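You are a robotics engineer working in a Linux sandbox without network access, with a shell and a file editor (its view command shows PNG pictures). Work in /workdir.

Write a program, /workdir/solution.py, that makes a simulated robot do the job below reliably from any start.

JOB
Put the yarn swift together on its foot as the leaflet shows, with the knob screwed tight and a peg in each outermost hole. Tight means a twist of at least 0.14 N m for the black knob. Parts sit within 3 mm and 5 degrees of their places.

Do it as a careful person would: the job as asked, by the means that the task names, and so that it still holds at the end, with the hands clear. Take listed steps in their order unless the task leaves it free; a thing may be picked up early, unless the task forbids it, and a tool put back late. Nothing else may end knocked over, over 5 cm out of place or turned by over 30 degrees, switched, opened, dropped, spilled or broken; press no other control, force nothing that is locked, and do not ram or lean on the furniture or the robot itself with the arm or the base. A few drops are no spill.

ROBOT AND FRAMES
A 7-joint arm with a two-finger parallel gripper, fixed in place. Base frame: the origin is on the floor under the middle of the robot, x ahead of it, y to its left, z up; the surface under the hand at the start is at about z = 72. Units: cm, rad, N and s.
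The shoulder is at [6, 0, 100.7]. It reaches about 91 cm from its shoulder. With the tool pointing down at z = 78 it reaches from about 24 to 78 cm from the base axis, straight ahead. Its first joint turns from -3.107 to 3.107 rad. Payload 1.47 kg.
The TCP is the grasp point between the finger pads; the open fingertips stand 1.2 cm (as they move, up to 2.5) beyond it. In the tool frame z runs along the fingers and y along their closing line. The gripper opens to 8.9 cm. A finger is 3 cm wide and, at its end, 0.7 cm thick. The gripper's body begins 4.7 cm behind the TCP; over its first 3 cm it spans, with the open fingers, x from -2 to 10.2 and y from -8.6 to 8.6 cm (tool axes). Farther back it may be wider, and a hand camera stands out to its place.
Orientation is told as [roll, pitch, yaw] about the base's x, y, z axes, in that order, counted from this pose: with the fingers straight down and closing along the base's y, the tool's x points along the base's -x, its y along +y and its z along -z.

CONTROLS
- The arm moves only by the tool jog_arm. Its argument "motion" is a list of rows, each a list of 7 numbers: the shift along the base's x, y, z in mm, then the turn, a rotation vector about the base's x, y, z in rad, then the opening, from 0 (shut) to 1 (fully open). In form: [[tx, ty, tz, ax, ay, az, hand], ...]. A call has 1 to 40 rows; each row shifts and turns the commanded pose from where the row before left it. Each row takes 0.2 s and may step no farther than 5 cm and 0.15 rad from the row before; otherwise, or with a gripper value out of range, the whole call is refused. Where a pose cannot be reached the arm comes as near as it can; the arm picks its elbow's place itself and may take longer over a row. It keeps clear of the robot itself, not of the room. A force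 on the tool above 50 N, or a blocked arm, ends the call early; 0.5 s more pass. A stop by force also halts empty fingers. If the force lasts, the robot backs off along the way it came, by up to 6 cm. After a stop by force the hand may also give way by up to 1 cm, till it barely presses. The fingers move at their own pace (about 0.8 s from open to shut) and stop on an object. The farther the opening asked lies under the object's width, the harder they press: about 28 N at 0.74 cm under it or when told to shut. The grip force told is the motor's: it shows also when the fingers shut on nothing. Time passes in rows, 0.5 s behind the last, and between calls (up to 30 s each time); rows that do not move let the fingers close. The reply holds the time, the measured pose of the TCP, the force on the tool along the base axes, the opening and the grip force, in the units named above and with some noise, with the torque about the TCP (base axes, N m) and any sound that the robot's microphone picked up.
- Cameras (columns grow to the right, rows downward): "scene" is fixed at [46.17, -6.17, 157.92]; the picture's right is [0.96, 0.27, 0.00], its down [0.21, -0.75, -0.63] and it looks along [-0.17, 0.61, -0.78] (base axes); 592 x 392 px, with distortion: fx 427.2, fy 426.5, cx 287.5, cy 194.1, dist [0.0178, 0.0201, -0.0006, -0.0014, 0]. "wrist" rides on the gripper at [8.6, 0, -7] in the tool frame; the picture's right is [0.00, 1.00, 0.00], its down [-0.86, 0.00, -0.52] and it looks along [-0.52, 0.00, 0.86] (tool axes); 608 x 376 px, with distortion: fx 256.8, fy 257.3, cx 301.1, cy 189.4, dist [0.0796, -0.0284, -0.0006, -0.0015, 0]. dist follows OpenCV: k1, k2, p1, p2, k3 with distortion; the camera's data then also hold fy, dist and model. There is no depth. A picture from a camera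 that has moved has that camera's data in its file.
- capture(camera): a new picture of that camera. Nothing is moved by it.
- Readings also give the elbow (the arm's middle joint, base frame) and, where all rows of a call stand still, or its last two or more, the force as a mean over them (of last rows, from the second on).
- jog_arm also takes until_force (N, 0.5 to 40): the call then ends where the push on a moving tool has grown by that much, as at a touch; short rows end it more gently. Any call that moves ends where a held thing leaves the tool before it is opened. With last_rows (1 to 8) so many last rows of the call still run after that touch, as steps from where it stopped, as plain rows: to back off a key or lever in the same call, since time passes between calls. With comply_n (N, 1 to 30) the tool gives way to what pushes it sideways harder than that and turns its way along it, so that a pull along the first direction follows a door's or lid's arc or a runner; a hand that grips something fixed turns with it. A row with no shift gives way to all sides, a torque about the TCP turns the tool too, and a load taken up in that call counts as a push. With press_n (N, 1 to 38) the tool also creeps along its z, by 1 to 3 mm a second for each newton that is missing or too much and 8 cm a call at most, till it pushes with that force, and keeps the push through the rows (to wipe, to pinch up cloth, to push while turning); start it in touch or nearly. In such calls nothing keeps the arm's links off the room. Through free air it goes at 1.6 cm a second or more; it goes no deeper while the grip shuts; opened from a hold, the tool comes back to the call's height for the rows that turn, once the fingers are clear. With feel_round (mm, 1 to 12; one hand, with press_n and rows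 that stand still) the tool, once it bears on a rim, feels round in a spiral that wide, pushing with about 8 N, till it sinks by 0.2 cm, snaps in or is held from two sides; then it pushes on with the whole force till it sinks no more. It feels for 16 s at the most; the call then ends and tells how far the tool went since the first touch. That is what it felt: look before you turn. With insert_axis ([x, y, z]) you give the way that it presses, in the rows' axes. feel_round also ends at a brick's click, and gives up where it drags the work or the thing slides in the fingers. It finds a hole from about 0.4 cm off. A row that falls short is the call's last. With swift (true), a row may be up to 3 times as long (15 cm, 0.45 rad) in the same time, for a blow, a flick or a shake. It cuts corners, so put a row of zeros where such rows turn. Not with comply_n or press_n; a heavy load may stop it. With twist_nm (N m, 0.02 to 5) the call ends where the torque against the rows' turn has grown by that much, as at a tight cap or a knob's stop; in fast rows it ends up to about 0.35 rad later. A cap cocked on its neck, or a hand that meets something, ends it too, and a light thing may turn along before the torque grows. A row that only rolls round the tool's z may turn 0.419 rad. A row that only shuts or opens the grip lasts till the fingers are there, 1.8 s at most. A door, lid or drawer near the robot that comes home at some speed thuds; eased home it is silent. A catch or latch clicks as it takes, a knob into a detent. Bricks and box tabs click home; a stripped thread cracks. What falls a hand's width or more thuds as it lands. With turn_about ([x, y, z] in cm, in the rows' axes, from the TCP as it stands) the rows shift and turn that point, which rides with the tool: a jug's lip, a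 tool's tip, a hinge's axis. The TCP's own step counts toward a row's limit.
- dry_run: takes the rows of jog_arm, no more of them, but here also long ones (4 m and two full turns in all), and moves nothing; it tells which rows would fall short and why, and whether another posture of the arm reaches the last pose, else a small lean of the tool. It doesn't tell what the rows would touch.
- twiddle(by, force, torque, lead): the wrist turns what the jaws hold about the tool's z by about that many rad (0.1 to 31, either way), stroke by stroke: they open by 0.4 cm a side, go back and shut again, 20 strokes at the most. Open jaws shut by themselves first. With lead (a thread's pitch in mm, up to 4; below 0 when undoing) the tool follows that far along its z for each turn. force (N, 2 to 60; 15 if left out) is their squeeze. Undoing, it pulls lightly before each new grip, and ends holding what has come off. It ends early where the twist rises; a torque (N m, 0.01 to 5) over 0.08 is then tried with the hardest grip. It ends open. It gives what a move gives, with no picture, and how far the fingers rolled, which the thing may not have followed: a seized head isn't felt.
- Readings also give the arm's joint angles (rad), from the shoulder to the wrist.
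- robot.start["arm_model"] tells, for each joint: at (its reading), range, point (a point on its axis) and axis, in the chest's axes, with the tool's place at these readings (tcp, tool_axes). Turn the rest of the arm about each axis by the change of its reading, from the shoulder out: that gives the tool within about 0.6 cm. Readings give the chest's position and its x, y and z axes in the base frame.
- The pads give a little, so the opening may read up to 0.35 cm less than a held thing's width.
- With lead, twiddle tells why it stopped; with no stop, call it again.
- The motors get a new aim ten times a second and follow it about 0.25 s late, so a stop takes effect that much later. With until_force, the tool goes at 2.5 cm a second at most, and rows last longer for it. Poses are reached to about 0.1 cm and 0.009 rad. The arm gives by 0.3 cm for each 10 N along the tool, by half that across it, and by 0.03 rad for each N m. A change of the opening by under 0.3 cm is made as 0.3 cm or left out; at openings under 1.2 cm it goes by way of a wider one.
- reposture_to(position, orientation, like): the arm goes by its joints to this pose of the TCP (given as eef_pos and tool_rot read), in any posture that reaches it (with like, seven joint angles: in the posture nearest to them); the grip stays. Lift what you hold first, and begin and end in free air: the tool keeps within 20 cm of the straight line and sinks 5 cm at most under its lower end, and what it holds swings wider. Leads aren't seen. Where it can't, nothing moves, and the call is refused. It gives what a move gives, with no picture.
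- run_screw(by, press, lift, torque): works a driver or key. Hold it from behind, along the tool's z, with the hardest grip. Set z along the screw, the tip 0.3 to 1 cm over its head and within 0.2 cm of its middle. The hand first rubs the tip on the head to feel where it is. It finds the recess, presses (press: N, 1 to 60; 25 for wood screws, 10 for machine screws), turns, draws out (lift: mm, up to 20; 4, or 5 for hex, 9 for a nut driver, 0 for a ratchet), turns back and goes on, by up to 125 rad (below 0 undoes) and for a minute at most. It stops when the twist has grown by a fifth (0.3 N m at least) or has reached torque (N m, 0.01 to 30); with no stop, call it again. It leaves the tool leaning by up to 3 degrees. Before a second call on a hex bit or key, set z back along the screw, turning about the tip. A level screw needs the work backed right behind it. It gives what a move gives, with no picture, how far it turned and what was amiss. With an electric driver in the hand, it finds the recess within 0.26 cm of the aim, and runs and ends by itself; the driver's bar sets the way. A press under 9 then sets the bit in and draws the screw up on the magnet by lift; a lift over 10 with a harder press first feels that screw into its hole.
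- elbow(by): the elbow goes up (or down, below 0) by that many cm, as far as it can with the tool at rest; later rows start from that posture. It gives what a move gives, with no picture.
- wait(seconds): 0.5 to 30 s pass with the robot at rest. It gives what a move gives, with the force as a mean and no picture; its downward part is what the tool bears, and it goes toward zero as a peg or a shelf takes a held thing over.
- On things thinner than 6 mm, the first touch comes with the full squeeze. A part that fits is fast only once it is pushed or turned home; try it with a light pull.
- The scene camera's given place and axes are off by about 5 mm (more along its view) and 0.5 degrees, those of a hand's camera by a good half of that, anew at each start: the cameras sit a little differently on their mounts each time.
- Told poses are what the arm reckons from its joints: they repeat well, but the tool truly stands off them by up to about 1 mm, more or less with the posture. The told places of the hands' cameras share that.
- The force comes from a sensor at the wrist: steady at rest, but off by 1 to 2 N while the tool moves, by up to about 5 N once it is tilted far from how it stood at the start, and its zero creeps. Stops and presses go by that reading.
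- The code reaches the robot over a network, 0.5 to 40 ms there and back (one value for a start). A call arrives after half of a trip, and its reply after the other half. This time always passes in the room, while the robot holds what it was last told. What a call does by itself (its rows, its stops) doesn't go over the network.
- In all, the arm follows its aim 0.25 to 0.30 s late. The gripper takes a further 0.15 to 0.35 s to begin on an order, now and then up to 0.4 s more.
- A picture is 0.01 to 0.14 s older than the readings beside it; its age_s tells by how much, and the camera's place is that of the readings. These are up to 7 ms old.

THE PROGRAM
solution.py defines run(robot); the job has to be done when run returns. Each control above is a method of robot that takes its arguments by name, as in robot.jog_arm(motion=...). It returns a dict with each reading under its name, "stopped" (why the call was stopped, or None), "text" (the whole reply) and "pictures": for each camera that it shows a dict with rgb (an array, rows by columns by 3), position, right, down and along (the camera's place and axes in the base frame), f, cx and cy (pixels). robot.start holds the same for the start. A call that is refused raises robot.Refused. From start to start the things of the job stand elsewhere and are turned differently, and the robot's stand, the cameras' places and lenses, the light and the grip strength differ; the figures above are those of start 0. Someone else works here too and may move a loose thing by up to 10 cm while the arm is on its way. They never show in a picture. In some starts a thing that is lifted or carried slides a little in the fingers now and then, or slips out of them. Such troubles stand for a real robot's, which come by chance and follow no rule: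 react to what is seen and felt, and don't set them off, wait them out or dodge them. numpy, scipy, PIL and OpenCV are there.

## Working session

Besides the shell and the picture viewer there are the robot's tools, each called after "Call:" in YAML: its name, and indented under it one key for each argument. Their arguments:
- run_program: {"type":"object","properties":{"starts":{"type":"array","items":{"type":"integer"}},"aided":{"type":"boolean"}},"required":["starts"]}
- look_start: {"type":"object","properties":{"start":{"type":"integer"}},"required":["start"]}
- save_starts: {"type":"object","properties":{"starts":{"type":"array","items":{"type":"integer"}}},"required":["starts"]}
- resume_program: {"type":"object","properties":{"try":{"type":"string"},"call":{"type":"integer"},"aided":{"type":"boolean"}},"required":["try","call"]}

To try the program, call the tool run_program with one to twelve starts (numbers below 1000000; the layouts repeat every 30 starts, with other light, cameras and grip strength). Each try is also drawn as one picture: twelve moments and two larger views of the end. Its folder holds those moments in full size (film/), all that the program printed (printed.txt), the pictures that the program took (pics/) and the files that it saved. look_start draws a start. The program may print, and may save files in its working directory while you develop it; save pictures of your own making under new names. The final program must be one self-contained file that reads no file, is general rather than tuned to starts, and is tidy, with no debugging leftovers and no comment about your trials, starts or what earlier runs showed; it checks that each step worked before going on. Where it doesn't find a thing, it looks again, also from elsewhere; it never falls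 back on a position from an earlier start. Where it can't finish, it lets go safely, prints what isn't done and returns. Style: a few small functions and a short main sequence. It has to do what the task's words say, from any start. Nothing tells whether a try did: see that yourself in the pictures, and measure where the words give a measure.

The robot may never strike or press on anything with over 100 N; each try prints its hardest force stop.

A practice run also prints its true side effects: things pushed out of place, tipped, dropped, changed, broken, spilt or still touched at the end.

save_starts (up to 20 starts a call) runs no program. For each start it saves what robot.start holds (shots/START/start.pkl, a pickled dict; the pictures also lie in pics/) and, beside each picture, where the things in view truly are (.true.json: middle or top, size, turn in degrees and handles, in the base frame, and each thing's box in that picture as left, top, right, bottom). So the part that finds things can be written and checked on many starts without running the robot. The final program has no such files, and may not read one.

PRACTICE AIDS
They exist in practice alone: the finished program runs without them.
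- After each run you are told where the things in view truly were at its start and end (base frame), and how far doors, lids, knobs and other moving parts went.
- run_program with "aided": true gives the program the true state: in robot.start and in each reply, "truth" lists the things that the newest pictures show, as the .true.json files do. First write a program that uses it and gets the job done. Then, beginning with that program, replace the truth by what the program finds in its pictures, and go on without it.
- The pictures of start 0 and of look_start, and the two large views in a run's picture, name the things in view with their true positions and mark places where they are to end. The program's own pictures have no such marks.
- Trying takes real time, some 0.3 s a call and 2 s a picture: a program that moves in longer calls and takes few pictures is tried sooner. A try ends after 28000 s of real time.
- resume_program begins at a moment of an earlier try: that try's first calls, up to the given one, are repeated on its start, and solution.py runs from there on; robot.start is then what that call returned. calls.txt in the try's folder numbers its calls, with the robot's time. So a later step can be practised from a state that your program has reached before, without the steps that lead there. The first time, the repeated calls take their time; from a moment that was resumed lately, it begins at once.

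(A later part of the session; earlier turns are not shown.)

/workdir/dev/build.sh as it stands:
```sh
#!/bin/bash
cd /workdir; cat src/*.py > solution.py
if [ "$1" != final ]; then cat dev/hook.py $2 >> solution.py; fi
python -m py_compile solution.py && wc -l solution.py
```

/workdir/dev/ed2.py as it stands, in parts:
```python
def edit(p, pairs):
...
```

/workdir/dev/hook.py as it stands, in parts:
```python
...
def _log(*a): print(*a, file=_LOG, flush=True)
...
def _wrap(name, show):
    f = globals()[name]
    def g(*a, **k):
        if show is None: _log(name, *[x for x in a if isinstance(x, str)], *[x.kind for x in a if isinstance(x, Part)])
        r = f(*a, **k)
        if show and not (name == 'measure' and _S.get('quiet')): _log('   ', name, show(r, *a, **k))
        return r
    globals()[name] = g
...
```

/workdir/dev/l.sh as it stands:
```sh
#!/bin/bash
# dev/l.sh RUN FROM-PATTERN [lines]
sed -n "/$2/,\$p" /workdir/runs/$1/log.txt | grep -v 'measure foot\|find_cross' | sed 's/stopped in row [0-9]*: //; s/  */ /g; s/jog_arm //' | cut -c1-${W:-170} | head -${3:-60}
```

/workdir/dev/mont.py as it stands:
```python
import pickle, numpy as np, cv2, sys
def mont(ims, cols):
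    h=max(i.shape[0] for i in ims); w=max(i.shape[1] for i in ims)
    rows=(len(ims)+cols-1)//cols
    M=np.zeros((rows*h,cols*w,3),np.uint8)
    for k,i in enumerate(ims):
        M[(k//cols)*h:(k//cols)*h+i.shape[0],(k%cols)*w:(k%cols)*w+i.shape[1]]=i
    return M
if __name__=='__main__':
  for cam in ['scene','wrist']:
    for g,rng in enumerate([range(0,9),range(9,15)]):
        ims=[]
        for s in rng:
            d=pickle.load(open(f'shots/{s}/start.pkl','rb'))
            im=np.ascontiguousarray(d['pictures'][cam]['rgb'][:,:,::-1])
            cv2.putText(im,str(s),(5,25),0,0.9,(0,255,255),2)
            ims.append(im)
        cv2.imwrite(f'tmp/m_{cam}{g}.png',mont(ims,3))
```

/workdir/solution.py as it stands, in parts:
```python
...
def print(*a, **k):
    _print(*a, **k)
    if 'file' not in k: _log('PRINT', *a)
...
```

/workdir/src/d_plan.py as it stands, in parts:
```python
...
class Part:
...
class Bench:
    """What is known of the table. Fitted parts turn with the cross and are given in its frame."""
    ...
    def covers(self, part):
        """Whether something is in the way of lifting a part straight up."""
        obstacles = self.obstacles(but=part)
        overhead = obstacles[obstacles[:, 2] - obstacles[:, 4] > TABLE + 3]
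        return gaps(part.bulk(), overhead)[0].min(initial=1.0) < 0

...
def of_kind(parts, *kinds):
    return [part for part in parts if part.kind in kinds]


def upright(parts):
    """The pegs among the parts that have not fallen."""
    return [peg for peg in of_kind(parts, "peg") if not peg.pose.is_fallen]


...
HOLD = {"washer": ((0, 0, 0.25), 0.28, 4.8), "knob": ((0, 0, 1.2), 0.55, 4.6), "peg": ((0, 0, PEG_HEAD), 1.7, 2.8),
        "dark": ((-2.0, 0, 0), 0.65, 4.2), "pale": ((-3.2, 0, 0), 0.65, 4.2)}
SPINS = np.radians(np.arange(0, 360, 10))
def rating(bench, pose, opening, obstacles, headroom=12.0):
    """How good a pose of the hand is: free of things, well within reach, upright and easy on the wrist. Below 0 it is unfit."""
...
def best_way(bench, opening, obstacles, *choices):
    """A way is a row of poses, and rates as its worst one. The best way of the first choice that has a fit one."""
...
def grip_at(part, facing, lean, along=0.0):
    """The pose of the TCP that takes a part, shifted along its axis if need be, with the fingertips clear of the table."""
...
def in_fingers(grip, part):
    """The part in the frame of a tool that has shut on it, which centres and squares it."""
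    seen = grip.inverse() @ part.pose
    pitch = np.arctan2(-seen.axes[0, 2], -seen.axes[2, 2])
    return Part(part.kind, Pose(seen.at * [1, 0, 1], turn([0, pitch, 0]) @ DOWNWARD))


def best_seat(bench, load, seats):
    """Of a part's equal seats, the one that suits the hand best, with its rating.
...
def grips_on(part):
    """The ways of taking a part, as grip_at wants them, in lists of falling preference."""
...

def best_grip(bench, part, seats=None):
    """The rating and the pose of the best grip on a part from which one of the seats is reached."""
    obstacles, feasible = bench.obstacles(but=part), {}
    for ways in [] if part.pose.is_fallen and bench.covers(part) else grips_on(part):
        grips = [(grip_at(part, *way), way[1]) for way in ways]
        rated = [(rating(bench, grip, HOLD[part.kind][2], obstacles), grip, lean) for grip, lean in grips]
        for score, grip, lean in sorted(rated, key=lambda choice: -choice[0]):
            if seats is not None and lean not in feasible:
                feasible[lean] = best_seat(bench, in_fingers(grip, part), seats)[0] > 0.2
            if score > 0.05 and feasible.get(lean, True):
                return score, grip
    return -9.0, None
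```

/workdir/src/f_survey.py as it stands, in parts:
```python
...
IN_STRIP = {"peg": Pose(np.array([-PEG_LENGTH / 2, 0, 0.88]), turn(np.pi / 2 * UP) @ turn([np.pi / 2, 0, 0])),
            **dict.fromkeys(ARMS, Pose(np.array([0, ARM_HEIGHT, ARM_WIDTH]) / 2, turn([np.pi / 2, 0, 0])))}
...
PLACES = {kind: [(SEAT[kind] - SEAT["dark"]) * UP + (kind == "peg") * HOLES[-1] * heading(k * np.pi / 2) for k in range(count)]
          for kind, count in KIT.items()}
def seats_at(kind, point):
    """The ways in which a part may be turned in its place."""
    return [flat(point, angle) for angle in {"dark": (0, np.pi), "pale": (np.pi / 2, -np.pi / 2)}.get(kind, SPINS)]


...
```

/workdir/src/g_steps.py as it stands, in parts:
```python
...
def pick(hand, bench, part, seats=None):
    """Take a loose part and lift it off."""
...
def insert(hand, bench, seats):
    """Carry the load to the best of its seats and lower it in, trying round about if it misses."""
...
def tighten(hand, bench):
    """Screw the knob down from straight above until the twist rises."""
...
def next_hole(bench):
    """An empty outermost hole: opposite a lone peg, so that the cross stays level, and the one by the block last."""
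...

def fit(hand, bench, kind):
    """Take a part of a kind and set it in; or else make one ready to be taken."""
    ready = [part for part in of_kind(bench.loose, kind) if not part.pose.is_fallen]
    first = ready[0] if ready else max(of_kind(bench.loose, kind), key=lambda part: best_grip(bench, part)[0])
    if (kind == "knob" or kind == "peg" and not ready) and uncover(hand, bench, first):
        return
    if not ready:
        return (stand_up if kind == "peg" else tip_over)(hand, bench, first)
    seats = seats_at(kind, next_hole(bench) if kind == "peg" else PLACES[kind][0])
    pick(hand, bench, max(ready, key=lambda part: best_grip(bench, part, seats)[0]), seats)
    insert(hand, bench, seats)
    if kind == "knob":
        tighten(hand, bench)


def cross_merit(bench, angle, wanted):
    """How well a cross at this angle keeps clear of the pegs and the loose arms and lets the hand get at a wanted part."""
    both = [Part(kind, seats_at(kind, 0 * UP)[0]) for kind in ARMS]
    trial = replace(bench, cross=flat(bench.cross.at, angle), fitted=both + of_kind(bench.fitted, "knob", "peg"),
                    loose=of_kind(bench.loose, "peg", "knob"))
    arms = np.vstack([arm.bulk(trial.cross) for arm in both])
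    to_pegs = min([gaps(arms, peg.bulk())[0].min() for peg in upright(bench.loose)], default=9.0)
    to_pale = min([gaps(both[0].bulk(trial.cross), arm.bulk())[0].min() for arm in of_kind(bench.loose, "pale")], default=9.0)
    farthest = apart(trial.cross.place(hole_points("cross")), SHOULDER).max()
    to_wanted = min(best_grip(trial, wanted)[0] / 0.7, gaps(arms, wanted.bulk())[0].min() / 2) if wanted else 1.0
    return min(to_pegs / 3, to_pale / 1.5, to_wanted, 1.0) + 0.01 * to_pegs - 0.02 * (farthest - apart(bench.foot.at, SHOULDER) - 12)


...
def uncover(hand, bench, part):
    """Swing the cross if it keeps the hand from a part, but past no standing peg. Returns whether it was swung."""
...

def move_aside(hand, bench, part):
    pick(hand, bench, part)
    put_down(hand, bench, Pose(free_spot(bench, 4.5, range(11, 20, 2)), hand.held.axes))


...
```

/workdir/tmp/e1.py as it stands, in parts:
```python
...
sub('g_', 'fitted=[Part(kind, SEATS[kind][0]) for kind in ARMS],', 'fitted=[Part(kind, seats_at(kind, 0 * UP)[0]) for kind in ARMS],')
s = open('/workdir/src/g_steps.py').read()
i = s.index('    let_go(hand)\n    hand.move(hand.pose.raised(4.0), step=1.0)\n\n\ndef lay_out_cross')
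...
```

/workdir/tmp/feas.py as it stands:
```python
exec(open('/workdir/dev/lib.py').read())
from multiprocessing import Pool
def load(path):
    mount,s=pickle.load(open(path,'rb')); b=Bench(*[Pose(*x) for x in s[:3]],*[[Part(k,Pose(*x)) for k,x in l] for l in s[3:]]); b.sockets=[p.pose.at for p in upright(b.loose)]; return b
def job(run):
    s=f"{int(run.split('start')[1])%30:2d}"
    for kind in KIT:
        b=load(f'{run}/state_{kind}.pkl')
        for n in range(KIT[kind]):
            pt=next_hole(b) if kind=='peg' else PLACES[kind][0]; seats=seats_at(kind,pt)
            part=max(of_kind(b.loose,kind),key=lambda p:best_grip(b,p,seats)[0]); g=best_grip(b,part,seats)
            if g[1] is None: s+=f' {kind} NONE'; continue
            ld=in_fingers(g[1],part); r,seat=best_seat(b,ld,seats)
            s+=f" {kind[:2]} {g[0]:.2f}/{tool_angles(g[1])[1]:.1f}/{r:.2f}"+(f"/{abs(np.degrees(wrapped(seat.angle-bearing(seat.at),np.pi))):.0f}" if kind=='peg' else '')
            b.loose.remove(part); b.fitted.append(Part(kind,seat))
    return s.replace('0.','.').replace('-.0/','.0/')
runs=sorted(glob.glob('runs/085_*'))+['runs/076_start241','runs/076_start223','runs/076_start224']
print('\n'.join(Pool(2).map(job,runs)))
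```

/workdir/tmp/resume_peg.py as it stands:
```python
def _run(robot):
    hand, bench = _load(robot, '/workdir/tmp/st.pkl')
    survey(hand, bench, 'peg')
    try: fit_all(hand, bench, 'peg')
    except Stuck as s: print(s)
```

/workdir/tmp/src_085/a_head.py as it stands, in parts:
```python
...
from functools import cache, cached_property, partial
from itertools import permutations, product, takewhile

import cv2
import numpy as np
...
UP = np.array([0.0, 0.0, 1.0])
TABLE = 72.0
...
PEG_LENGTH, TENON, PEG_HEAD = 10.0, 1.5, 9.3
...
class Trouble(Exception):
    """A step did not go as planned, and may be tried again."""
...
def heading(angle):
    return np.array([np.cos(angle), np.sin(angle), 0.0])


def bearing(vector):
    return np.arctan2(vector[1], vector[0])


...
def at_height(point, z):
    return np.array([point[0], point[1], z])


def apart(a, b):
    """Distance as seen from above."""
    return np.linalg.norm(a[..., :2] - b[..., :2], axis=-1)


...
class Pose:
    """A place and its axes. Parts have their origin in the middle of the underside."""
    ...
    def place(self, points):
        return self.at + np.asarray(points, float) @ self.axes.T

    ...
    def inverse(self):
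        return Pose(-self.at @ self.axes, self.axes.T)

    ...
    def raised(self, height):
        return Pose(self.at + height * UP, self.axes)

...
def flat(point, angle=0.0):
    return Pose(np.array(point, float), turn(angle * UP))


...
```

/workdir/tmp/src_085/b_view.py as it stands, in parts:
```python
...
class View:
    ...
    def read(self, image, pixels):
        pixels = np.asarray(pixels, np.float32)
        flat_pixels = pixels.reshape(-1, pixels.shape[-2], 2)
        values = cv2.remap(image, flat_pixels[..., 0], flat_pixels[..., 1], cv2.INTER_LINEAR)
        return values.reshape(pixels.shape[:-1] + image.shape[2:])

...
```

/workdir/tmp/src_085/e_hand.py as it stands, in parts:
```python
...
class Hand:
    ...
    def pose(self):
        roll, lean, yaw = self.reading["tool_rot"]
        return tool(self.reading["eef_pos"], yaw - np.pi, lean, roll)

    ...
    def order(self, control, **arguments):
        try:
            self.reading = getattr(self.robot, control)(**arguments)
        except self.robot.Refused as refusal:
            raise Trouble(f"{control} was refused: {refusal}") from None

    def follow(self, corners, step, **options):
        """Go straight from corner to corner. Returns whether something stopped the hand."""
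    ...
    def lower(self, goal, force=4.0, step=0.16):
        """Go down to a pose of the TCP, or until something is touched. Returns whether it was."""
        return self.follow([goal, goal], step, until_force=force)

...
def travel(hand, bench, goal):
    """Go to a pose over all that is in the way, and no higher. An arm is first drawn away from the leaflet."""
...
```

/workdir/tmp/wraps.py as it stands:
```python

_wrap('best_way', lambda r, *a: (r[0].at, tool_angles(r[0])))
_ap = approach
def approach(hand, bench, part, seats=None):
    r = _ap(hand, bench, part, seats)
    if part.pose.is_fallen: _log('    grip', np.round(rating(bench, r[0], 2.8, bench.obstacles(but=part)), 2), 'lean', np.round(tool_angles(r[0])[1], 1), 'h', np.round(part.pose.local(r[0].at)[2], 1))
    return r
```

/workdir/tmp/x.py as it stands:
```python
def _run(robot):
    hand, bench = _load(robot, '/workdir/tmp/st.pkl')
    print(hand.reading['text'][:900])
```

```bash
cd /workdir && python - <<'E'
import sys; sys.path.insert(0,'dev')
from ed2 import edit
s=open('src/d_plan.py').read()
i=s.index('def best_grip(')
s=s[:i]+'''def best_grip(bench, part, seats=None):
    """The rating and the pose of the best grip on a part. If seats are given, it has to suit one of them as well."""
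    obstacles = bench.obstacles(but=part)
    for ways in [] if part.pose.is_fallen and bench.covers(part) else grips_on(part):
        grips = [(grip_at(part, *way), way[1]) for way in ways]
        rated = sorted(((rating(bench, grip, HOLD[part.kind][2], obstacles), grip, lean) for grip, lean in grips), key=itemgetter(0))
        choices = {lean: (score, grip) for score, grip, lean in rated if score > 0.05}.values()
        if seats:
            choices = [(score * best_seat(bench, in_fingers(grip, part), seats)[0], grip) for score, grip in choices]
        best = max(choices, key=itemgetter(0), default=(0.0, None))
        if best[0] > 0.03:
            return best
    return -9.0, None
'''
open('src/d_plan.py','w').write(s)
edit('src/a_head.py',[("from itertools import permutations, product, takewhile\n","from itertools import permutations, product, takewhile\nfrom operator import itemgetter\n")])
E
time python tmp/feas.py
```

```text
 0 wa 1.43/.0/1.20 da 1.35/.0/1.13 pa .54/.5/.72 kn 1.22/.0/1.20 pe .38/.1/1.03/90 pe 1.37/.0/1.15/90 pe 1.25/.0/1.15/90 pe 1.33/.0/1.11/90
 2 wa 1.43/.0/1.19 da 1.30/.0/1.14 pa 1.08/.1/1.02 kn 1.03/.0/1.19 pe .39/.1/1.05/90 pe 1.28/.0/1.17/90 pe 1.35/.0/1.13/90 pe .74/.3/.79/80
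 3 wa 1.39/.0/1.20 da 1.25/.0/1.06 pa 1.37/.0/1.18 kn 1.34/.0/1.20 pe .46/.0/1.16/90 pe 1.41/.0/1.19/90 pe 1.04/.1/1.00/90 pe .52/.3/.55/50
 4 wa 1.39/.0/1.20 da 1.22/.0/1.06 pa 1.36/.0/1.19 kn 1.34/.0/1.19 pe .34/.1/.89/80 pe 1.27/.0/1.07/90 pe 1.29/.0/1.16/90 pe 1.41/.0/1.18/90
 5 wa 1.43/.0/1.20 da 1.29/.0/1.12 pa .81/.3/.89 kn 1.41/.0/1.20 pe .21/.4/.80/90 pe 1.37/.0/1.15/90 pe .53/.3/.90/90 pe .62/.4/.72/80
 6 wa 1.39/.0/1.20 da 1.22/.0/1.06 pa 1.37/.0/1.19 kn .70/.4/.86 pe .38/.1/.89/80 pe 1.26/.0/1.06/90 pe 1.29/.0/1.16/90 pe 1.41/.0/1.18/90
 7 wa 1.43/.0/1.20 da 1.23/.0/1.07 pa 1.33/.0/1.17 kn 1.34/.0/1.19 pe .43/.0/1.07/90 pe 1.30/.0/1.09/90 pe 1.24/.0/1.15/90 pe 1.42/.0/1.19/90
 8 wa 1.42/.0/1.20 da .47/.0/1.09 pa 1.32/.0/1.15 kn 1.43/.0/1.20 pe .40/.0/1.13/90 pe 1.41/.0/1.18/90 pe .95/.1/1.03/90 pe .66/.3/.70/70
 9 wa 1.43/.0/1.20 da 1.29/.0/1.13 pa 1.08/.1/1.03 kn .99/.0/1.20 pe .38/.0/1.10/90 pe 1.37/.0/1.14/90 pe 1.26/.0/1.17/90 pe 1.33/.0/1.11/90
10 wa 1.40/.0/1.20 da 1.28/.0/1.09 pa 1.32/.0/1.15 kn 1.28/.0/1.19 pe .38/.1/.99/90 pe 1.18/.1/1.07/90 pe .94/.2/.99/90 pe .98/.2/.95/90
11 wa 1.43/.0/1.20 da 1.22/.0/1.07 pa 1.16/.1/1.10 kn 1.42/.0/1.20 pe .28/.1/.75/70 pe 1.28/.0/1.08/90 pe 1.25/.0/1.15/90 pe 1.42/.0/1.19/90
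12 wa 1.43/.0/1.19 da 1.12/.1/1.05 pa .36/.6/.65 kn .71/.0/1.20 pe .28/.2/.86/80 pe 1.36/.0/1.14/90 pe 1.25/.0/1.16/90 pe 1.07/.1/.96/90
 1 wa 1.42/.0/1.19 da 1.11/.1/1.04 pa .55/.5/.73 kn 1.34/.0/1.20 pe .19/.4/.80/90 pe 1.38/.0/1.16/90 pe .68/.3/.90/90 pe .56/.4/.65/70
13 wa 1.38/.0/1.19 da 1.24/.0/1.07 pa 1.37/.0/1.17 kn 1.40/.0/1.19 pe .35/.1/.99/90 pe 1.31/.0/1.09/90 pe 1.28/.0/1.14/90 pe 1.43/.0/1.19/90
14 wa 1.40/.0/1.20 da 1.24/.0/1.06 pa 1.39/.0/1.18 kn .65/.3/.95 pe .40/.1/1.08/90 pe 1.05/.2/1.02/90 pe .44/.4/.77/90 pe .52/.3/.55/50
real	0m29.032s
user	0m54.740s
sys	0m0.052s
```

```bash
cd /workdir && dev/build.sh final && python - <<'E'
import ast,re,collections
s=open('solution.py').read(); t=ast.parse(s)
names=collections.Counter(re.findall(r'[A-Za-z_][A-Za-z_0-9]*',s))
defs=[]
for n in ast.walk(t):
    if isinstance(n,(ast.FunctionDef,ast.ClassDef)): defs.append(n.name)
    if isinstance(n,(ast.Import,ast.ImportFrom)): defs+=[a.asname or a.name for a in n.names]
for n in t.body:
    if isinstance(n,ast.Assign): defs+=[x.id for tg in n.targets for x in ast.walk(tg) if isinstance(x,ast.Name)]
print('unused',[d for d in defs if names[d]<2 and not d.startswith('__')])
L=s.split('\n'); print(collections.Counter(min(len(l)//10*10,140) for l in L if len(l)>=100))
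print([(n.name,n.end_lineno-n.lineno+1) for n in ast.walk(t) if isinstance(n,ast.FunctionDef) and n.end_lineno-n.lineno>19], sum(isinstance(n,ast.FunctionDef) for n in ast.walk(t)))
for i,l in enumerate(L):
    if len(l)>120: print(i+1,len(l),l.strip()[:60])
E
```

```text
1454 solution.py
unused ['run']
Counter({100: 69, 110: 51, 120: 21, 130: 11, 140: 1})
[('outline', 22), ('outline_marks', 21), ('measure', 23), ('calibrate', 23), ('survey', 27), ('get_bearings', 25)] 141
406 132 marks = [np.vstack([outline_marks(view, kind, near, search)]
518 131 name, half, width, top = ("orange", PEG_LENGTH / 2, 1.4, 0.9
530 122 return [flat([x, y, TABLE], angle) for _, (x, y, angle) in p
611 123 "foot": [(0, 0, top / 2, radius, top / 2) for radius, top in
700 141 # Where the pads take a part (from its origin; an arm from i
707 128 """How good a pose of the hand is: free of things, well with
725 123 """The pose of the TCP that takes a part, shifted along its 
749 137 scores = [rating(bench, pose, HOLD[load.kind][2], obstacles,
765 125 return [slants(part), product(facings, leans, (0.0, to_shoul
774 133 rated = sorted(((rating(bench, grip, HOLD[part.kind][2], obs
841 126 """Put the load exactly at a pose. The joints stick and over
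912 127 PLACES = {kind: [(SEAT[kind] - SEAT["dark"]) * UP + (kind ==
922 125 """Pictures of the table from left, middle and right. Later 
923 124 outward = (bench.leaflet.angle if bench.leaflet else bearing
930 131 views.append(look_from(hand, bench, pose.raised(-11)) if att
935 123 """As measure, for a part at rest. A fallen peg may point ei
941 123 low, high = (measure(kind, flat(at_height(guess.at, z)), vie
1172 131 """As sight_seat, for a peg. Its arm is measured alone, as t
1225 130 """Lower a peg in stages, watching the arm under it. That yi
1298 123 """How well a cross at this angle keeps clear of the pegs an
1304 126 to_pale = min([gaps(both[0].bulk(trial.cross), arm.bulk())[0
1307 133 return min(to_pegs / 3, to_pale / 1.5, to_wanted, 1.0) + 0.0
1320 136 ways = [[tool(bench.cross.at + HOLES[-2] * heading(a + arm) 
1335 131 angles += takewhile(lambda angle: cross_merit(bench, angle, 
1336 121 best = max(angles, key=lambda angle: cross_merit(bench, angl
1343 126 """The middle of a patch of bare table of this radius, at on
1352 131 return 10 * table.sum() / max(seen.sum(), 1) + 0.3 * min(roo
```

```bash
cd /workdir && cat > tmp/af2.py <<'E'
exec(open('/workdir/dev/lib.py').read())
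mount,s=pickle.load(open('runs/076_start217/state_peg.pkl','rb')); b=Bench(*[Pose(*x) for x in s[:3]],*[[Part(k,Pose(*x)) for k,x in l] for l in s[3:]]); b.sockets=[p.pose.at for p in upright(b.loose)]
b.loose=[]; b.fitted+=[Part('peg',flat(h)) for h in PLACES['peg'][:3]]
for az in (-2.2,2.4,1.0):
  for d in (8,9,10,11,12,13,14,16):
    peg=Part('peg',flat(b.foot.at+d*heading(az),az+np.pi/2)@IN_STRIP['peg']); b.loose=[peg]
    print(az,d,' '.join(f'{max(best_grip(replace(b,cross=flat(b.cross.at,az+np.radians(a))),peg)[0],0):.1f}'.replace('0.0',' . ') for a in range(0,90,5)))
E
python tmp/af2.py
```

```text
-2.2 8  .   .   .   .   .   .   .   .   .   .   .   .   .   .   .   .   .   . 
-2.2 9  .   .   .   .   .   .   .   .   .   .   .   .   .   .   .   .   .   . 
-2.2 10  .   .   .   .   .   .   .   .   .   .   .   .   .   .   .   .   .   . 
-2.2 11  .   .   .   .   .   .   .   .   .   .   .   .   .   .   .   .   .   . 
-2.2 12  .   .   .   .   .   .   .  0.1 0.1  .  0.1 0.3  .   .   .   .   .   . 
-2.2 13  .   .   .   .   .   .   .  0.2 0.1 0.3 0.2 0.5  .   .   .   .   .   . 
-2.2 14  .   .   .   .   .   .  0.8 0.4 0.5 0.3 0.3 0.5 0.8  .   .   .   .   . 
-2.2 16  .   .   .   .   .   .  0.8 0.8 0.8 0.8 0.8 0.8 0.8  .   .   .   .   . 
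2.4 8  .   .   .   .   .   .   .   .   .   .   .   .   .   .   .   .   .   . 
2.4 9  .   .   .   .   .   .   .   .   .   .   .   .   .   .   .   .   .   . 
2.4 10  .   .   .   .   .   .   .   .   .   .   .   .   .   .   .   .   .   . 
2.4 11  .   .   .   .   .   .   .   .   .   .   .   .   .   .   .   .   .   . 
2.4 12  .   .   .   .   .   .   .  0.1 0.2 0.1  .   .   .   .   .   .   .   . 
2.4 13  .   .   .   .   .   .   .  0.2 0.2 0.3 0.1  .   .   .   .   .   .   . 
2.4 14  .   .   .   .   .   .  0.4 0.4 0.5 0.4 0.3 0.2 0.5  .   .   .   .   . 
2.4 16  .   .   .   .   .   .  1.0 0.7 0.9 0.9 1.0 0.7 0.9  .   .   .   .   . 
1.0 8  .   .   .   .   .   .   .   .   .   .   .   .   .   .   .   .   .   . 
1.0 9  .   .   .   .   .   .   .   .   .   .   .   .   .   .   .   .   .   . 
1.0 10  .   .   .   .   .   .   .   .   .   .   .   .   .   .   .   .   .   . 
1.0 11  .   .   .   .   .   .   .   .   .   .   .   .   .   .   .   .   .   . 
1.0 12  .   .   .   .   .   .   .   .  0.1 0.1 0.1 0.2  .   .   .   .   .   . 
1.0 13  .   .   .   .   .   .   .  0.2 0.1 0.3 0.1 0.5  .   .   .   .   .   . 
1.0 14  .   .   .   .   .   .  0.3 0.4 0.5 0.4 0.3 0.5 0.8  .   .   .   .   . 
1.0 16  .   .   .   .   .   .   .   .   .  0.3 0.5 0.7 0.7  .   .   .   .   . 
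```

```bash
cd /workdir && python - <<'E'
import sys; sys.path.insert(0,'dev')
from ed2 import edit
edit('src/g_steps.py', [(('def fit(hand','def cross_merit('), '''def fit(hand, bench, kind):
    """Take a part of a kind and set it in; or else make one ready to be taken."""
    ready = [part for part in of_kind(bench.loose, kind) if not part.pose.is_fallen]
    hemmed_in = [peg for peg in of_kind(bench.loose, kind) if ready and is_hemmed_in(bench, peg)]
    if hemmed_in:
        return rake_out(hand, bench, hemmed_in[0], max(ready, key=lambda part: best_grip(bench, part)[0]))
    first = ready[0] if ready else max(of_kind(bench.loose, kind), key=lambda part: best_grip(bench, part)[0])
    if (kind == "knob" or kind == "peg" and not ready) and uncover(hand, bench, first):
        return
    if not ready:
        return (stand_up if kind == "peg" else tip_over)(hand, bench, first)
    seats = seats_at(kind, next_hole(bench) if kind == "peg" else PLACES[kind][0])
    pick(hand, bench, max(ready, key=lambda part: best_grip(bench, part, seats)[0]), seats)
    insert(hand, bench, seats)
    if kind == "knob":
        tighten(hand, bench)


'''), ('def move_aside(', '''def is_hemmed_in(bench, peg):
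    """Whether a peg lies so near the foot that the hand has no room for it, however the cross stands."""
    return peg.pose.is_fallen and max(apart(peg.pose.place([0 * UP, PEG_LENGTH * UP]), bench.foot.at)) < 15.0


def rake_out(hand, bench, peg, rake):
    """Roll a fallen peg away from the foot with the tip of another."""
    away = np.cross(UP, peg.pose.axes[:, 2])
    away *= np.sign(away @ (peg.pose.at - bench.foot.at))
    behind = [at_height(point - 1.5 * away, TABLE + 0.3) for point in peg.pose.place(np.outer((5.0, 0.6, PEG_HEAD), UP))]
    start = max(behind, key=lambda tip: min(apart(tip, bench.foot.at), 6.9) + 0.01 * cross_merit(bench, bench.cross.angle, Part("peg", flat(tip))))
    if uncover(hand, bench, Part("peg", flat(start))):
        return
    pick(hand, bench, rake)
    stroke = 15.0 - (start - bench.foot.at) @ away
    ways = [[flat(start + length * away, spin) @ hand.load.pose.inverse() for length in (0, stroke, stroke - 2)] for spin in SPINS]
    way = best_way(bench, HOLD["peg"][2], replace(bench, fitted=of_kind(bench.fitted, "knob", "peg")).obstacles(), ways)
    travel(hand, bench, way[0].raised(8.0))
    if not hand.lower(way[0], force=2.5):
        hand.follow(way, 0.3, until_force=3.0)


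def move_aside(''')])
E
cp runs/076_start217/state_peg.pkl tmp/st.pkl; cat tmp/wraps.py tmp/resume_peg.py > tmp/x.py; echo "_wrap('rake_out', None)" >> tmp/x.py; dev/build.sh dev tmp/x.py
```

```text
1577 solution.py
```

Call:
resume_program:
  try: "076_start217"
  call: 168
  aided: true

```text
start 217: the program ran to its end; ended at 1207 s after 282 calls; force stops 0; side effects: none; picture: runs/087_start217/film.png
truly, at the start (base frame, cm): brass washer middle [39.5, 20.6, 73.4], turned -54.0 degrees; dark swift arm middle [23.5, 54.1, 72.9], turned -47.0 degrees; pale swift arm middle [16.8, 62.4, 72.9], turned -47.0 degrees; swift peg middle [54.3, 29.0, 77.5], turned -54.0 degrees; swift peg middle [52.1, 32.1, 77.5], turned -54.0 degrees; swift peg middle [51.2, 26.7, 77.5], turned -54.0 degrees; swift peg middle [49.0, 29.8, 77.5], turned -54.0 degrees; black knob middle [21.3, 35.2, 73.0], turned 165.0 degrees; peg board middle [43.1, 23.3, 73.0], turned -54.0 degrees
truly, at the end (base frame, cm): dark swift arm middle [34.3, 37.2, 78.6], turned 63.0 degrees; pale swift arm middle [34.3, 37.2, 78.6], turned -30.0 degrees; swift peg middle [26.3, 23.1, 83.0], turned 138.0 degrees; swift peg middle [19.9, 44.7, 83.0], turned -21.0 degrees; swift peg middle [42.3, 51.3, 83.0], turned 68.0 degrees; swift peg middle [48.7, 29.7, 83.0], turned 157.0 degrees; black knob middle [34.3, 37.1, 80.6], turned 116.0 degrees; peg board middle [43.2, 23.1, 73.0], turned -54.0 degrees; leaflet middle [57.3, 52.9, 85.3], turned -46.0 degrees
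the peg has slid in the fingers; looking again
a part slipped out of the fingers; looking again
```

```bash
cd /workdir && W=150 dev/l.sh 087_start217 'survey' 400 | grep 'PRINT\|^stand_up\|^rake\|^pick\|swing_cross\|  grip \|best_way\|thud\|drop_in\|sight peg\|let_go\|TOUCH\|Error' | head -70
```

```text
 sight peg [51.23 26.87 72.5 ] [0.03 0.17 0. ] ; [41.93 36.82 72.94] [-0.04 0.12 0.02] ; [54.3 29.09 72.5 ] [0. 0.09 0. ] ; [52.08 32.18 72.5 ] [-0.02
rake_out peg peg
pick peg
 best_way (array([36.53, 44.56, 82.42]), array([ 1.75, 0. , -0. ]))
 [32] t=626.2 [51.03, 27.19, 84.24] F [0.0, 0.0, -0.2] w 1.73 TOUCH 
 [33] t=627.7 [51.09, 27.19, 84.09] F [-0.1, -0.4, 0.6] w 1.73 TOUCH 
 [34] t=628.8 [51.05, 27.17, 84.09] F [0.1, 0.0, 0.2] w 1.73 TOUCH 
 let_go peg [51.26 26.63 72.55] F [0.1, -0.1, 0.1]
 sight peg [50.32 40.57 72.98] [-0.08 0.15 0.04] ; [51.25 26.69 72.5 ] [0.05 0.09 0. ] ; [54.33 28.89 72.5 ] [0.03 0.09 0. ] ; [52.1 31.98 72.5 ] [0. 
pick peg
 drop_in True
 let_go peg [47.12 47.04 78.26] F [0.3, -0.3, 0.2]
 sight peg [50.36 40.54 72.89] [-0.02 0.13 -0.01] ; [52.13 31.98 72.5 ] [0.03 0.18 0. ] ; [54.35 28.89 72.5 ] [0.05 0.09 0. ] ;
pick peg
PRINT the peg has slid in the fingers; looking again
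 let_go peg [54.32 28.82 72.61] F [0.2, -0.1, -0.1]
 sight peg [50.34 40.54 72.92] [-0.06 0.13 0. ] ; [54.31 28.84 72.5 ] [0.01 0.14 0. ] ; [52.09 31.98 72.5 ] [-0.01 0.18 0. ] ;
pick peg
 drop_in True
 let_go peg [21.31 27.38 78.32] F [0.4, -0.1, 0.0]
 sight peg [50.35 40.54 72.95] [-0.05 0.12 0.02] ; [52.11 31.97 72.5 ] [0.01 0.17 0. ] ;
pick peg
 drop_in True
 let_go peg [24.43 50.11 78.18] F [0.3, -0.2, 0.0]
 sight peg [50.34 40.53 72.92] [-0.06 0.11 0.01] ;
 best_way (array([41.96, 27.12, 80.57]), array([-0.92, 0. , 0. ]))
 swing_cross 152.42116138685137
 sight peg [50.35 40.53 72.8 ] [-0.05 0.11 -0.06] ;
stand_up peg
pick peg
 best_way (array([25.78, 53.83, 75.05]), array([ 2.33, 0.3 , -0. ]))
 let_go peg [26.81 52.69 72.81] F [0.3, 0.3, 0.8]
 sight peg [26.73 52.68 72.91] [-0.11 0.11 0. ] ;
stand_up peg
pick peg
PRINT a part slipped out of the fingers; looking again
 sight peg [26.02 53.43 72.86] [-0.09 0.09 -0.02] ;
stand_up peg
pick peg
 best_way (array([55.73, 27.37, 82.11]), array([2.27, 1.17, 0. ]))
 let_go peg [54.4 28.97 72.57] F [0.3, 0.3, -0.2]
 sight peg [54.41 29.02 72.5 ] [0.01 0.12 0. ] ;
pick peg
 drop_in True
 let_go peg [48.69 29.81 78.24] F [0.2, 0.0, 0.2]
```

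```bash
cd /workdir; cp runs/076_start224/state_peg.pkl tmp/st.pkl
```

```text
(no output)
```

Call:
resume_program:
  try: "076_start224"
  call: 167
  aided: true

```text
start 224: the program ran to its end; ended at 1212 s after 279 calls; force stops 0; side effects: none; picture: runs/088_start224/film.png
truly, at the start (base frame, cm): brass washer middle [58.3, 22.7, 73.4], turned -49.0 degrees; dark swift arm middle [36.1, 54.1, 72.9], turned -48.0 degrees; pale swift arm middle [33.0, 63.0, 72.9], turned -38.0 degrees; swift peg middle [72.4, 32.2, 77.5], turned -49.0 degrees; swift peg middle [69.9, 35.1, 77.5], turned -49.0 degrees; swift peg middle [69.5, 29.8, 77.5], turned -49.0 degrees; swift peg middle [67.0, 32.7, 77.5], turned -49.0 degrees; black knob middle [48.4, 27.3, 73.0], turned -102.0 degrees
truly, at the end (base frame, cm): dark swift arm middle [48.4, 37.2, 78.6], turned 27.0 degrees; pale swift arm middle [48.4, 37.2, 78.6], turned -61.0 degrees; swift peg middle [34.1, 29.4, 83.0], turned 39.0 degrees; swift peg middle [55.7, 22.7, 83.0], turned 7.0 degrees; swift peg middle [41.0, 51.6, 83.0], turned -53.0 degrees; swift peg middle [62.6, 45.0, 83.0], turned 130.0 degrees; black knob middle [48.4, 37.1, 80.6], turned -152.0 degrees; peg board middle [61.7, 25.6, 73.0], turned -49.0 degrees; leaflet middle [71.9, 52.2, 85.3], turned -45.0 degrees; light switch rocker middle [85.2, 54.1, 119.3], turned to 7.0 degrees (shut -7.0, open 7.0)
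truly, parts that move: light switch rocker turns from -7 (shut) to 7 (open) degrees: 7 at the start, 7 to 7 on the way, 7 at the end
the peg has slid in the fingers; looking again
the peg has slid in the fingers; looking again
```

```bash
cd /workdir && cp runs/062_start156/state_peg.pkl tmp/st.pkl; cat > dev/q.sh <<'E'
#!/bin/bash
grep 'PRINT\|^stand_up\|^rake\|swing_cross\|thud\|drop_in False\|sight peg\|TOUCH\|Error\|DROPPED' /workdir/runs/$1/log.txt | sed 's/stopped in row [0-9]*: //; s/  */ /g; s/jog_arm //; s/\] \[[^]]*\] ;/]/g' | uniq | cut -c1-110 | tail -${2:-40}
E
chmod +x dev/q.sh; dev/q.sh 088_start224
```

```text
 sight peg [52.85 43.07 72.86] [69.48 29.82 72.5 ] [72.37 32.29 72.5 ] [69.87 35.18 72.5 ]
rake_out peg peg
 swing_cross 93.80004048333107
 sight peg [52.88 43.07 72.81] [69.47 29.81 72.5 ] [72.37 32.28 72.5 ] [69.87 35.16 72.5 ]
rake_out peg peg
 sight peg [55.66 51.01 72.91] [69.51 29.82 72.5 ] [72.37 32.29 72.5 ] [69.87 35.17 72.5 ]
PRINT the peg has slid in the fingers; looking again
 sight peg [55.66 51.03 72.88] [72.38 32.27 72.5 ] [69.5 29.88 72.5 ] [69.87 35.18 72.5 ]
 sight peg [55.69 51.02 72.87] [72.38 32.28 72.5 ] [69.89 35.19 72.5 ]
 sight peg [55.67 51.02 72.88] [72.36 32.3 72.5 ]
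 sight peg [55.68 51.03 72.86]
 swing_cross 118.55269412491096
 sight peg [55.68 51.04 72.89]
stand_up peg
 sight peg [28.75 39.89 72.9 ]
stand_up peg
 sight peg [72.4 32.33 72.5 ]
PRINT the peg has slid in the fingers; looking again
 sight peg [72.35 32.25 72.5 ]
```

Call:
resume_program:
  try: "062_start156"
  call: 199
  aided: true

```text
start 156: the program ran to its end; ended at 1088 s after 201 calls; force stops 0; side effects: none; picture: runs/089_start156/film.png
truly, at the start (base frame, cm): brass washer middle [47.7, 22.3, 73.4], turned -36.0 degrees; dark swift arm middle [25.3, 56.4, 72.9], turned -45.0 degrees; pale swift arm middle [23.8, 64.3, 72.9], turned -42.0 degrees; swift peg middle [59.2, 34.9, 77.5], turned -36.0 degrees; swift peg middle [56.1, 37.1, 77.5], turned -36.0 degrees; swift peg middle [56.9, 31.8, 77.5], turned -36.0 degrees; swift peg middle [53.9, 34.0, 77.5], turned -36.0 degrees; black knob middle [39.5, 31.2, 73.0], turned -159.0 degrees; peg board middle [50.3, 26.0, 73.0], turned -36.0 degrees
truly, at the end (base frame, cm): dark swift arm middle [37.8, 40.7, 78.6], turned 13.0 degrees; pale swift arm middle [37.8, 40.7, 78.6], turned -75.0 degrees; swift peg middle [22.1, 36.6, 83.0], turned -92.0 degrees; swift peg middle [34.2, 56.5, 83.0], turned -65.0 degrees; swift peg middle [41.3, 24.9, 83.0], turned 130.0 degrees; swift peg middle [53.5, 44.8, 83.0], turned 59.0 degrees; black knob middle [37.8, 40.7, 80.6], turned 177.0 degrees; peg board middle [50.3, 26.0, 73.0], turned -36.0 degrees; leaflet middle [60.3, 56.5, 85.3], turned -42.0 degrees
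```

```bash
cd /workdir && dev/q.sh 089_start156
```

```text
 sight peg [32.37 35.57 73.02] [55.97 37.12 72.5 ] [59.01 34.91 72.5 ]
rake_out peg peg
 swing_cross 150.1316460186049
 sight peg [32.39 35.6 72.97] [55.98 37.13 72.5 ] [59.02 34.9 72.5 ]
rake_out peg peg
 [40] t=711.9 [59.24, 34.83, 82.64] F [0.1, -0.2, 0.7] w 1.64 TOUCH 
 [41] t=713.1 [59.26, 34.84, 82.64] F [0.1, -0.2, 0.6] w 1.64 TOUCH 
 sight peg [28.67 26.83 73.04] [58.93 34.87 72.5 ] [55.98 37.11 72.5 ]
 sight peg [28.67 26.8 73.03] [55.97 37.12 72.5 ]
 sight peg [28.68 26.82 73.03]
 swing_cross 102.51381335339136
 sight peg [28.7 26.8 73.12]
stand_up peg
 sight peg [20.02 47.86 73.03]
stand_up peg
 [162] t=1009.4 [54.93, 30.78, 82.34] F [0.6, -0.2, 1.0] w 1.76 TOUCH 
 sight peg [56.65 31.81 72.5 ]
```

```bash
cd /workdir; cp -r src tmp/src_089; cat tmp/drop.py; sed -n '195,200p' runs/062_start156/calls.txt; grep -B3 'held thing left' runs/062_start156/log.txt | tail -4 | cut -c1-160
```

```text
_ins = insert
def insert(hand, bench, seats):
    if hand.load.kind == 'peg':
        rng = _S.setdefault('rng', np.random.default_rng(int(abs(hand.mount[0]) * 1e6)))
        _S.setdefault('k', rng.integers(1, 5)); _S['pegs'] = _S.get('pegs', 0) + 1
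        if _S['pegs'] == _S['k']:
            goal = (bench.cross @ seats[0] @ hand.load.pose.inverse()).raised(4)
            way = goal.at - hand.pose.at; t = rng.uniform(0.0, 0.5); z = goal.at[2] + 1
            travel(hand, bench, Pose(at_height(hand.pose.at + t * way, z), hand.pose.axes))
            hand.opening, hand.load = 2.8, None
            hand.follow([Pose(hand.pose.at + 6 * heading(bearing(way)), hand.pose.axes)], 1.2); _log('DROPPED', _S['n']); hand.order('wait', seconds=2.0); raise Trouble('let go on purpose')
    _ins(hand, bench, seats)
195 581.5 s jog_arm
196 583.2 s jog_arm
197 587.5 s jog_arm
198 589.4 s jog_arm
199 592.6 s jog_arm
200 592.6 s capture
    measure peg [56.89 31.88 72.5 ] ang 0.0 tilt 0.0 moved [ 0.04 -0.02  0.  ] share 0.82 views 1 | err [-0.01  0.08  0.  ] truetilt 0
  [194] jog_arm t=579.9 [56.87, 31.88, 82.61] F [0.3, 0.0, 0.0] w 2.76    
insert
  [197] jog_arm t=587.5 [27.21, 28.33, 92.21] F [0.1, -0.2, 0.1] w 0.0 stopped in row 20: the held thing left the tool   
```

```bash
cd /workdir && cat > tmp/drop2.py <<'E'
_ins = insert
def insert(hand, bench, seats):
    if hand.load.kind == 'peg':
        rng = _S.setdefault('rng', np.random.default_rng(int(abs(hand.mount[0]) * 1e6)))
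        _S.setdefault('k', rng.integers(1, 5)); _S['pegs'] = _S.get('pegs', 0) + 1
        if _S['pegs'] == _S['k']:
            goal = (bench.cross @ best_seat(bench, hand.load, seats)[1] @ hand.load.pose.inverse()).raised(4)
            way = heading(bearing(goal.at - hand.pose.at)); back = rng.uniform(2.0, 8.0)
            travel(hand, bench, Pose(goal.at - back * way + 0.5 * UP, goal.axes))
            hand.opening, hand.load = 2.8, None
            hand.follow([Pose(hand.pose.at + 3 * way, hand.pose.axes)], 0.6); _log('DROPPED', _S['n']); hand.order('wait', seconds=2.0); raise Trouble('let go on purpose')
    _ins(hand, bench, seats)
_wrap('rake_out', None)
E
cat tmp/wraps.py tmp/drop2.py > tmp/x.py; dev/build.sh dev tmp/x.py
```

```text
1584 solution.py
```

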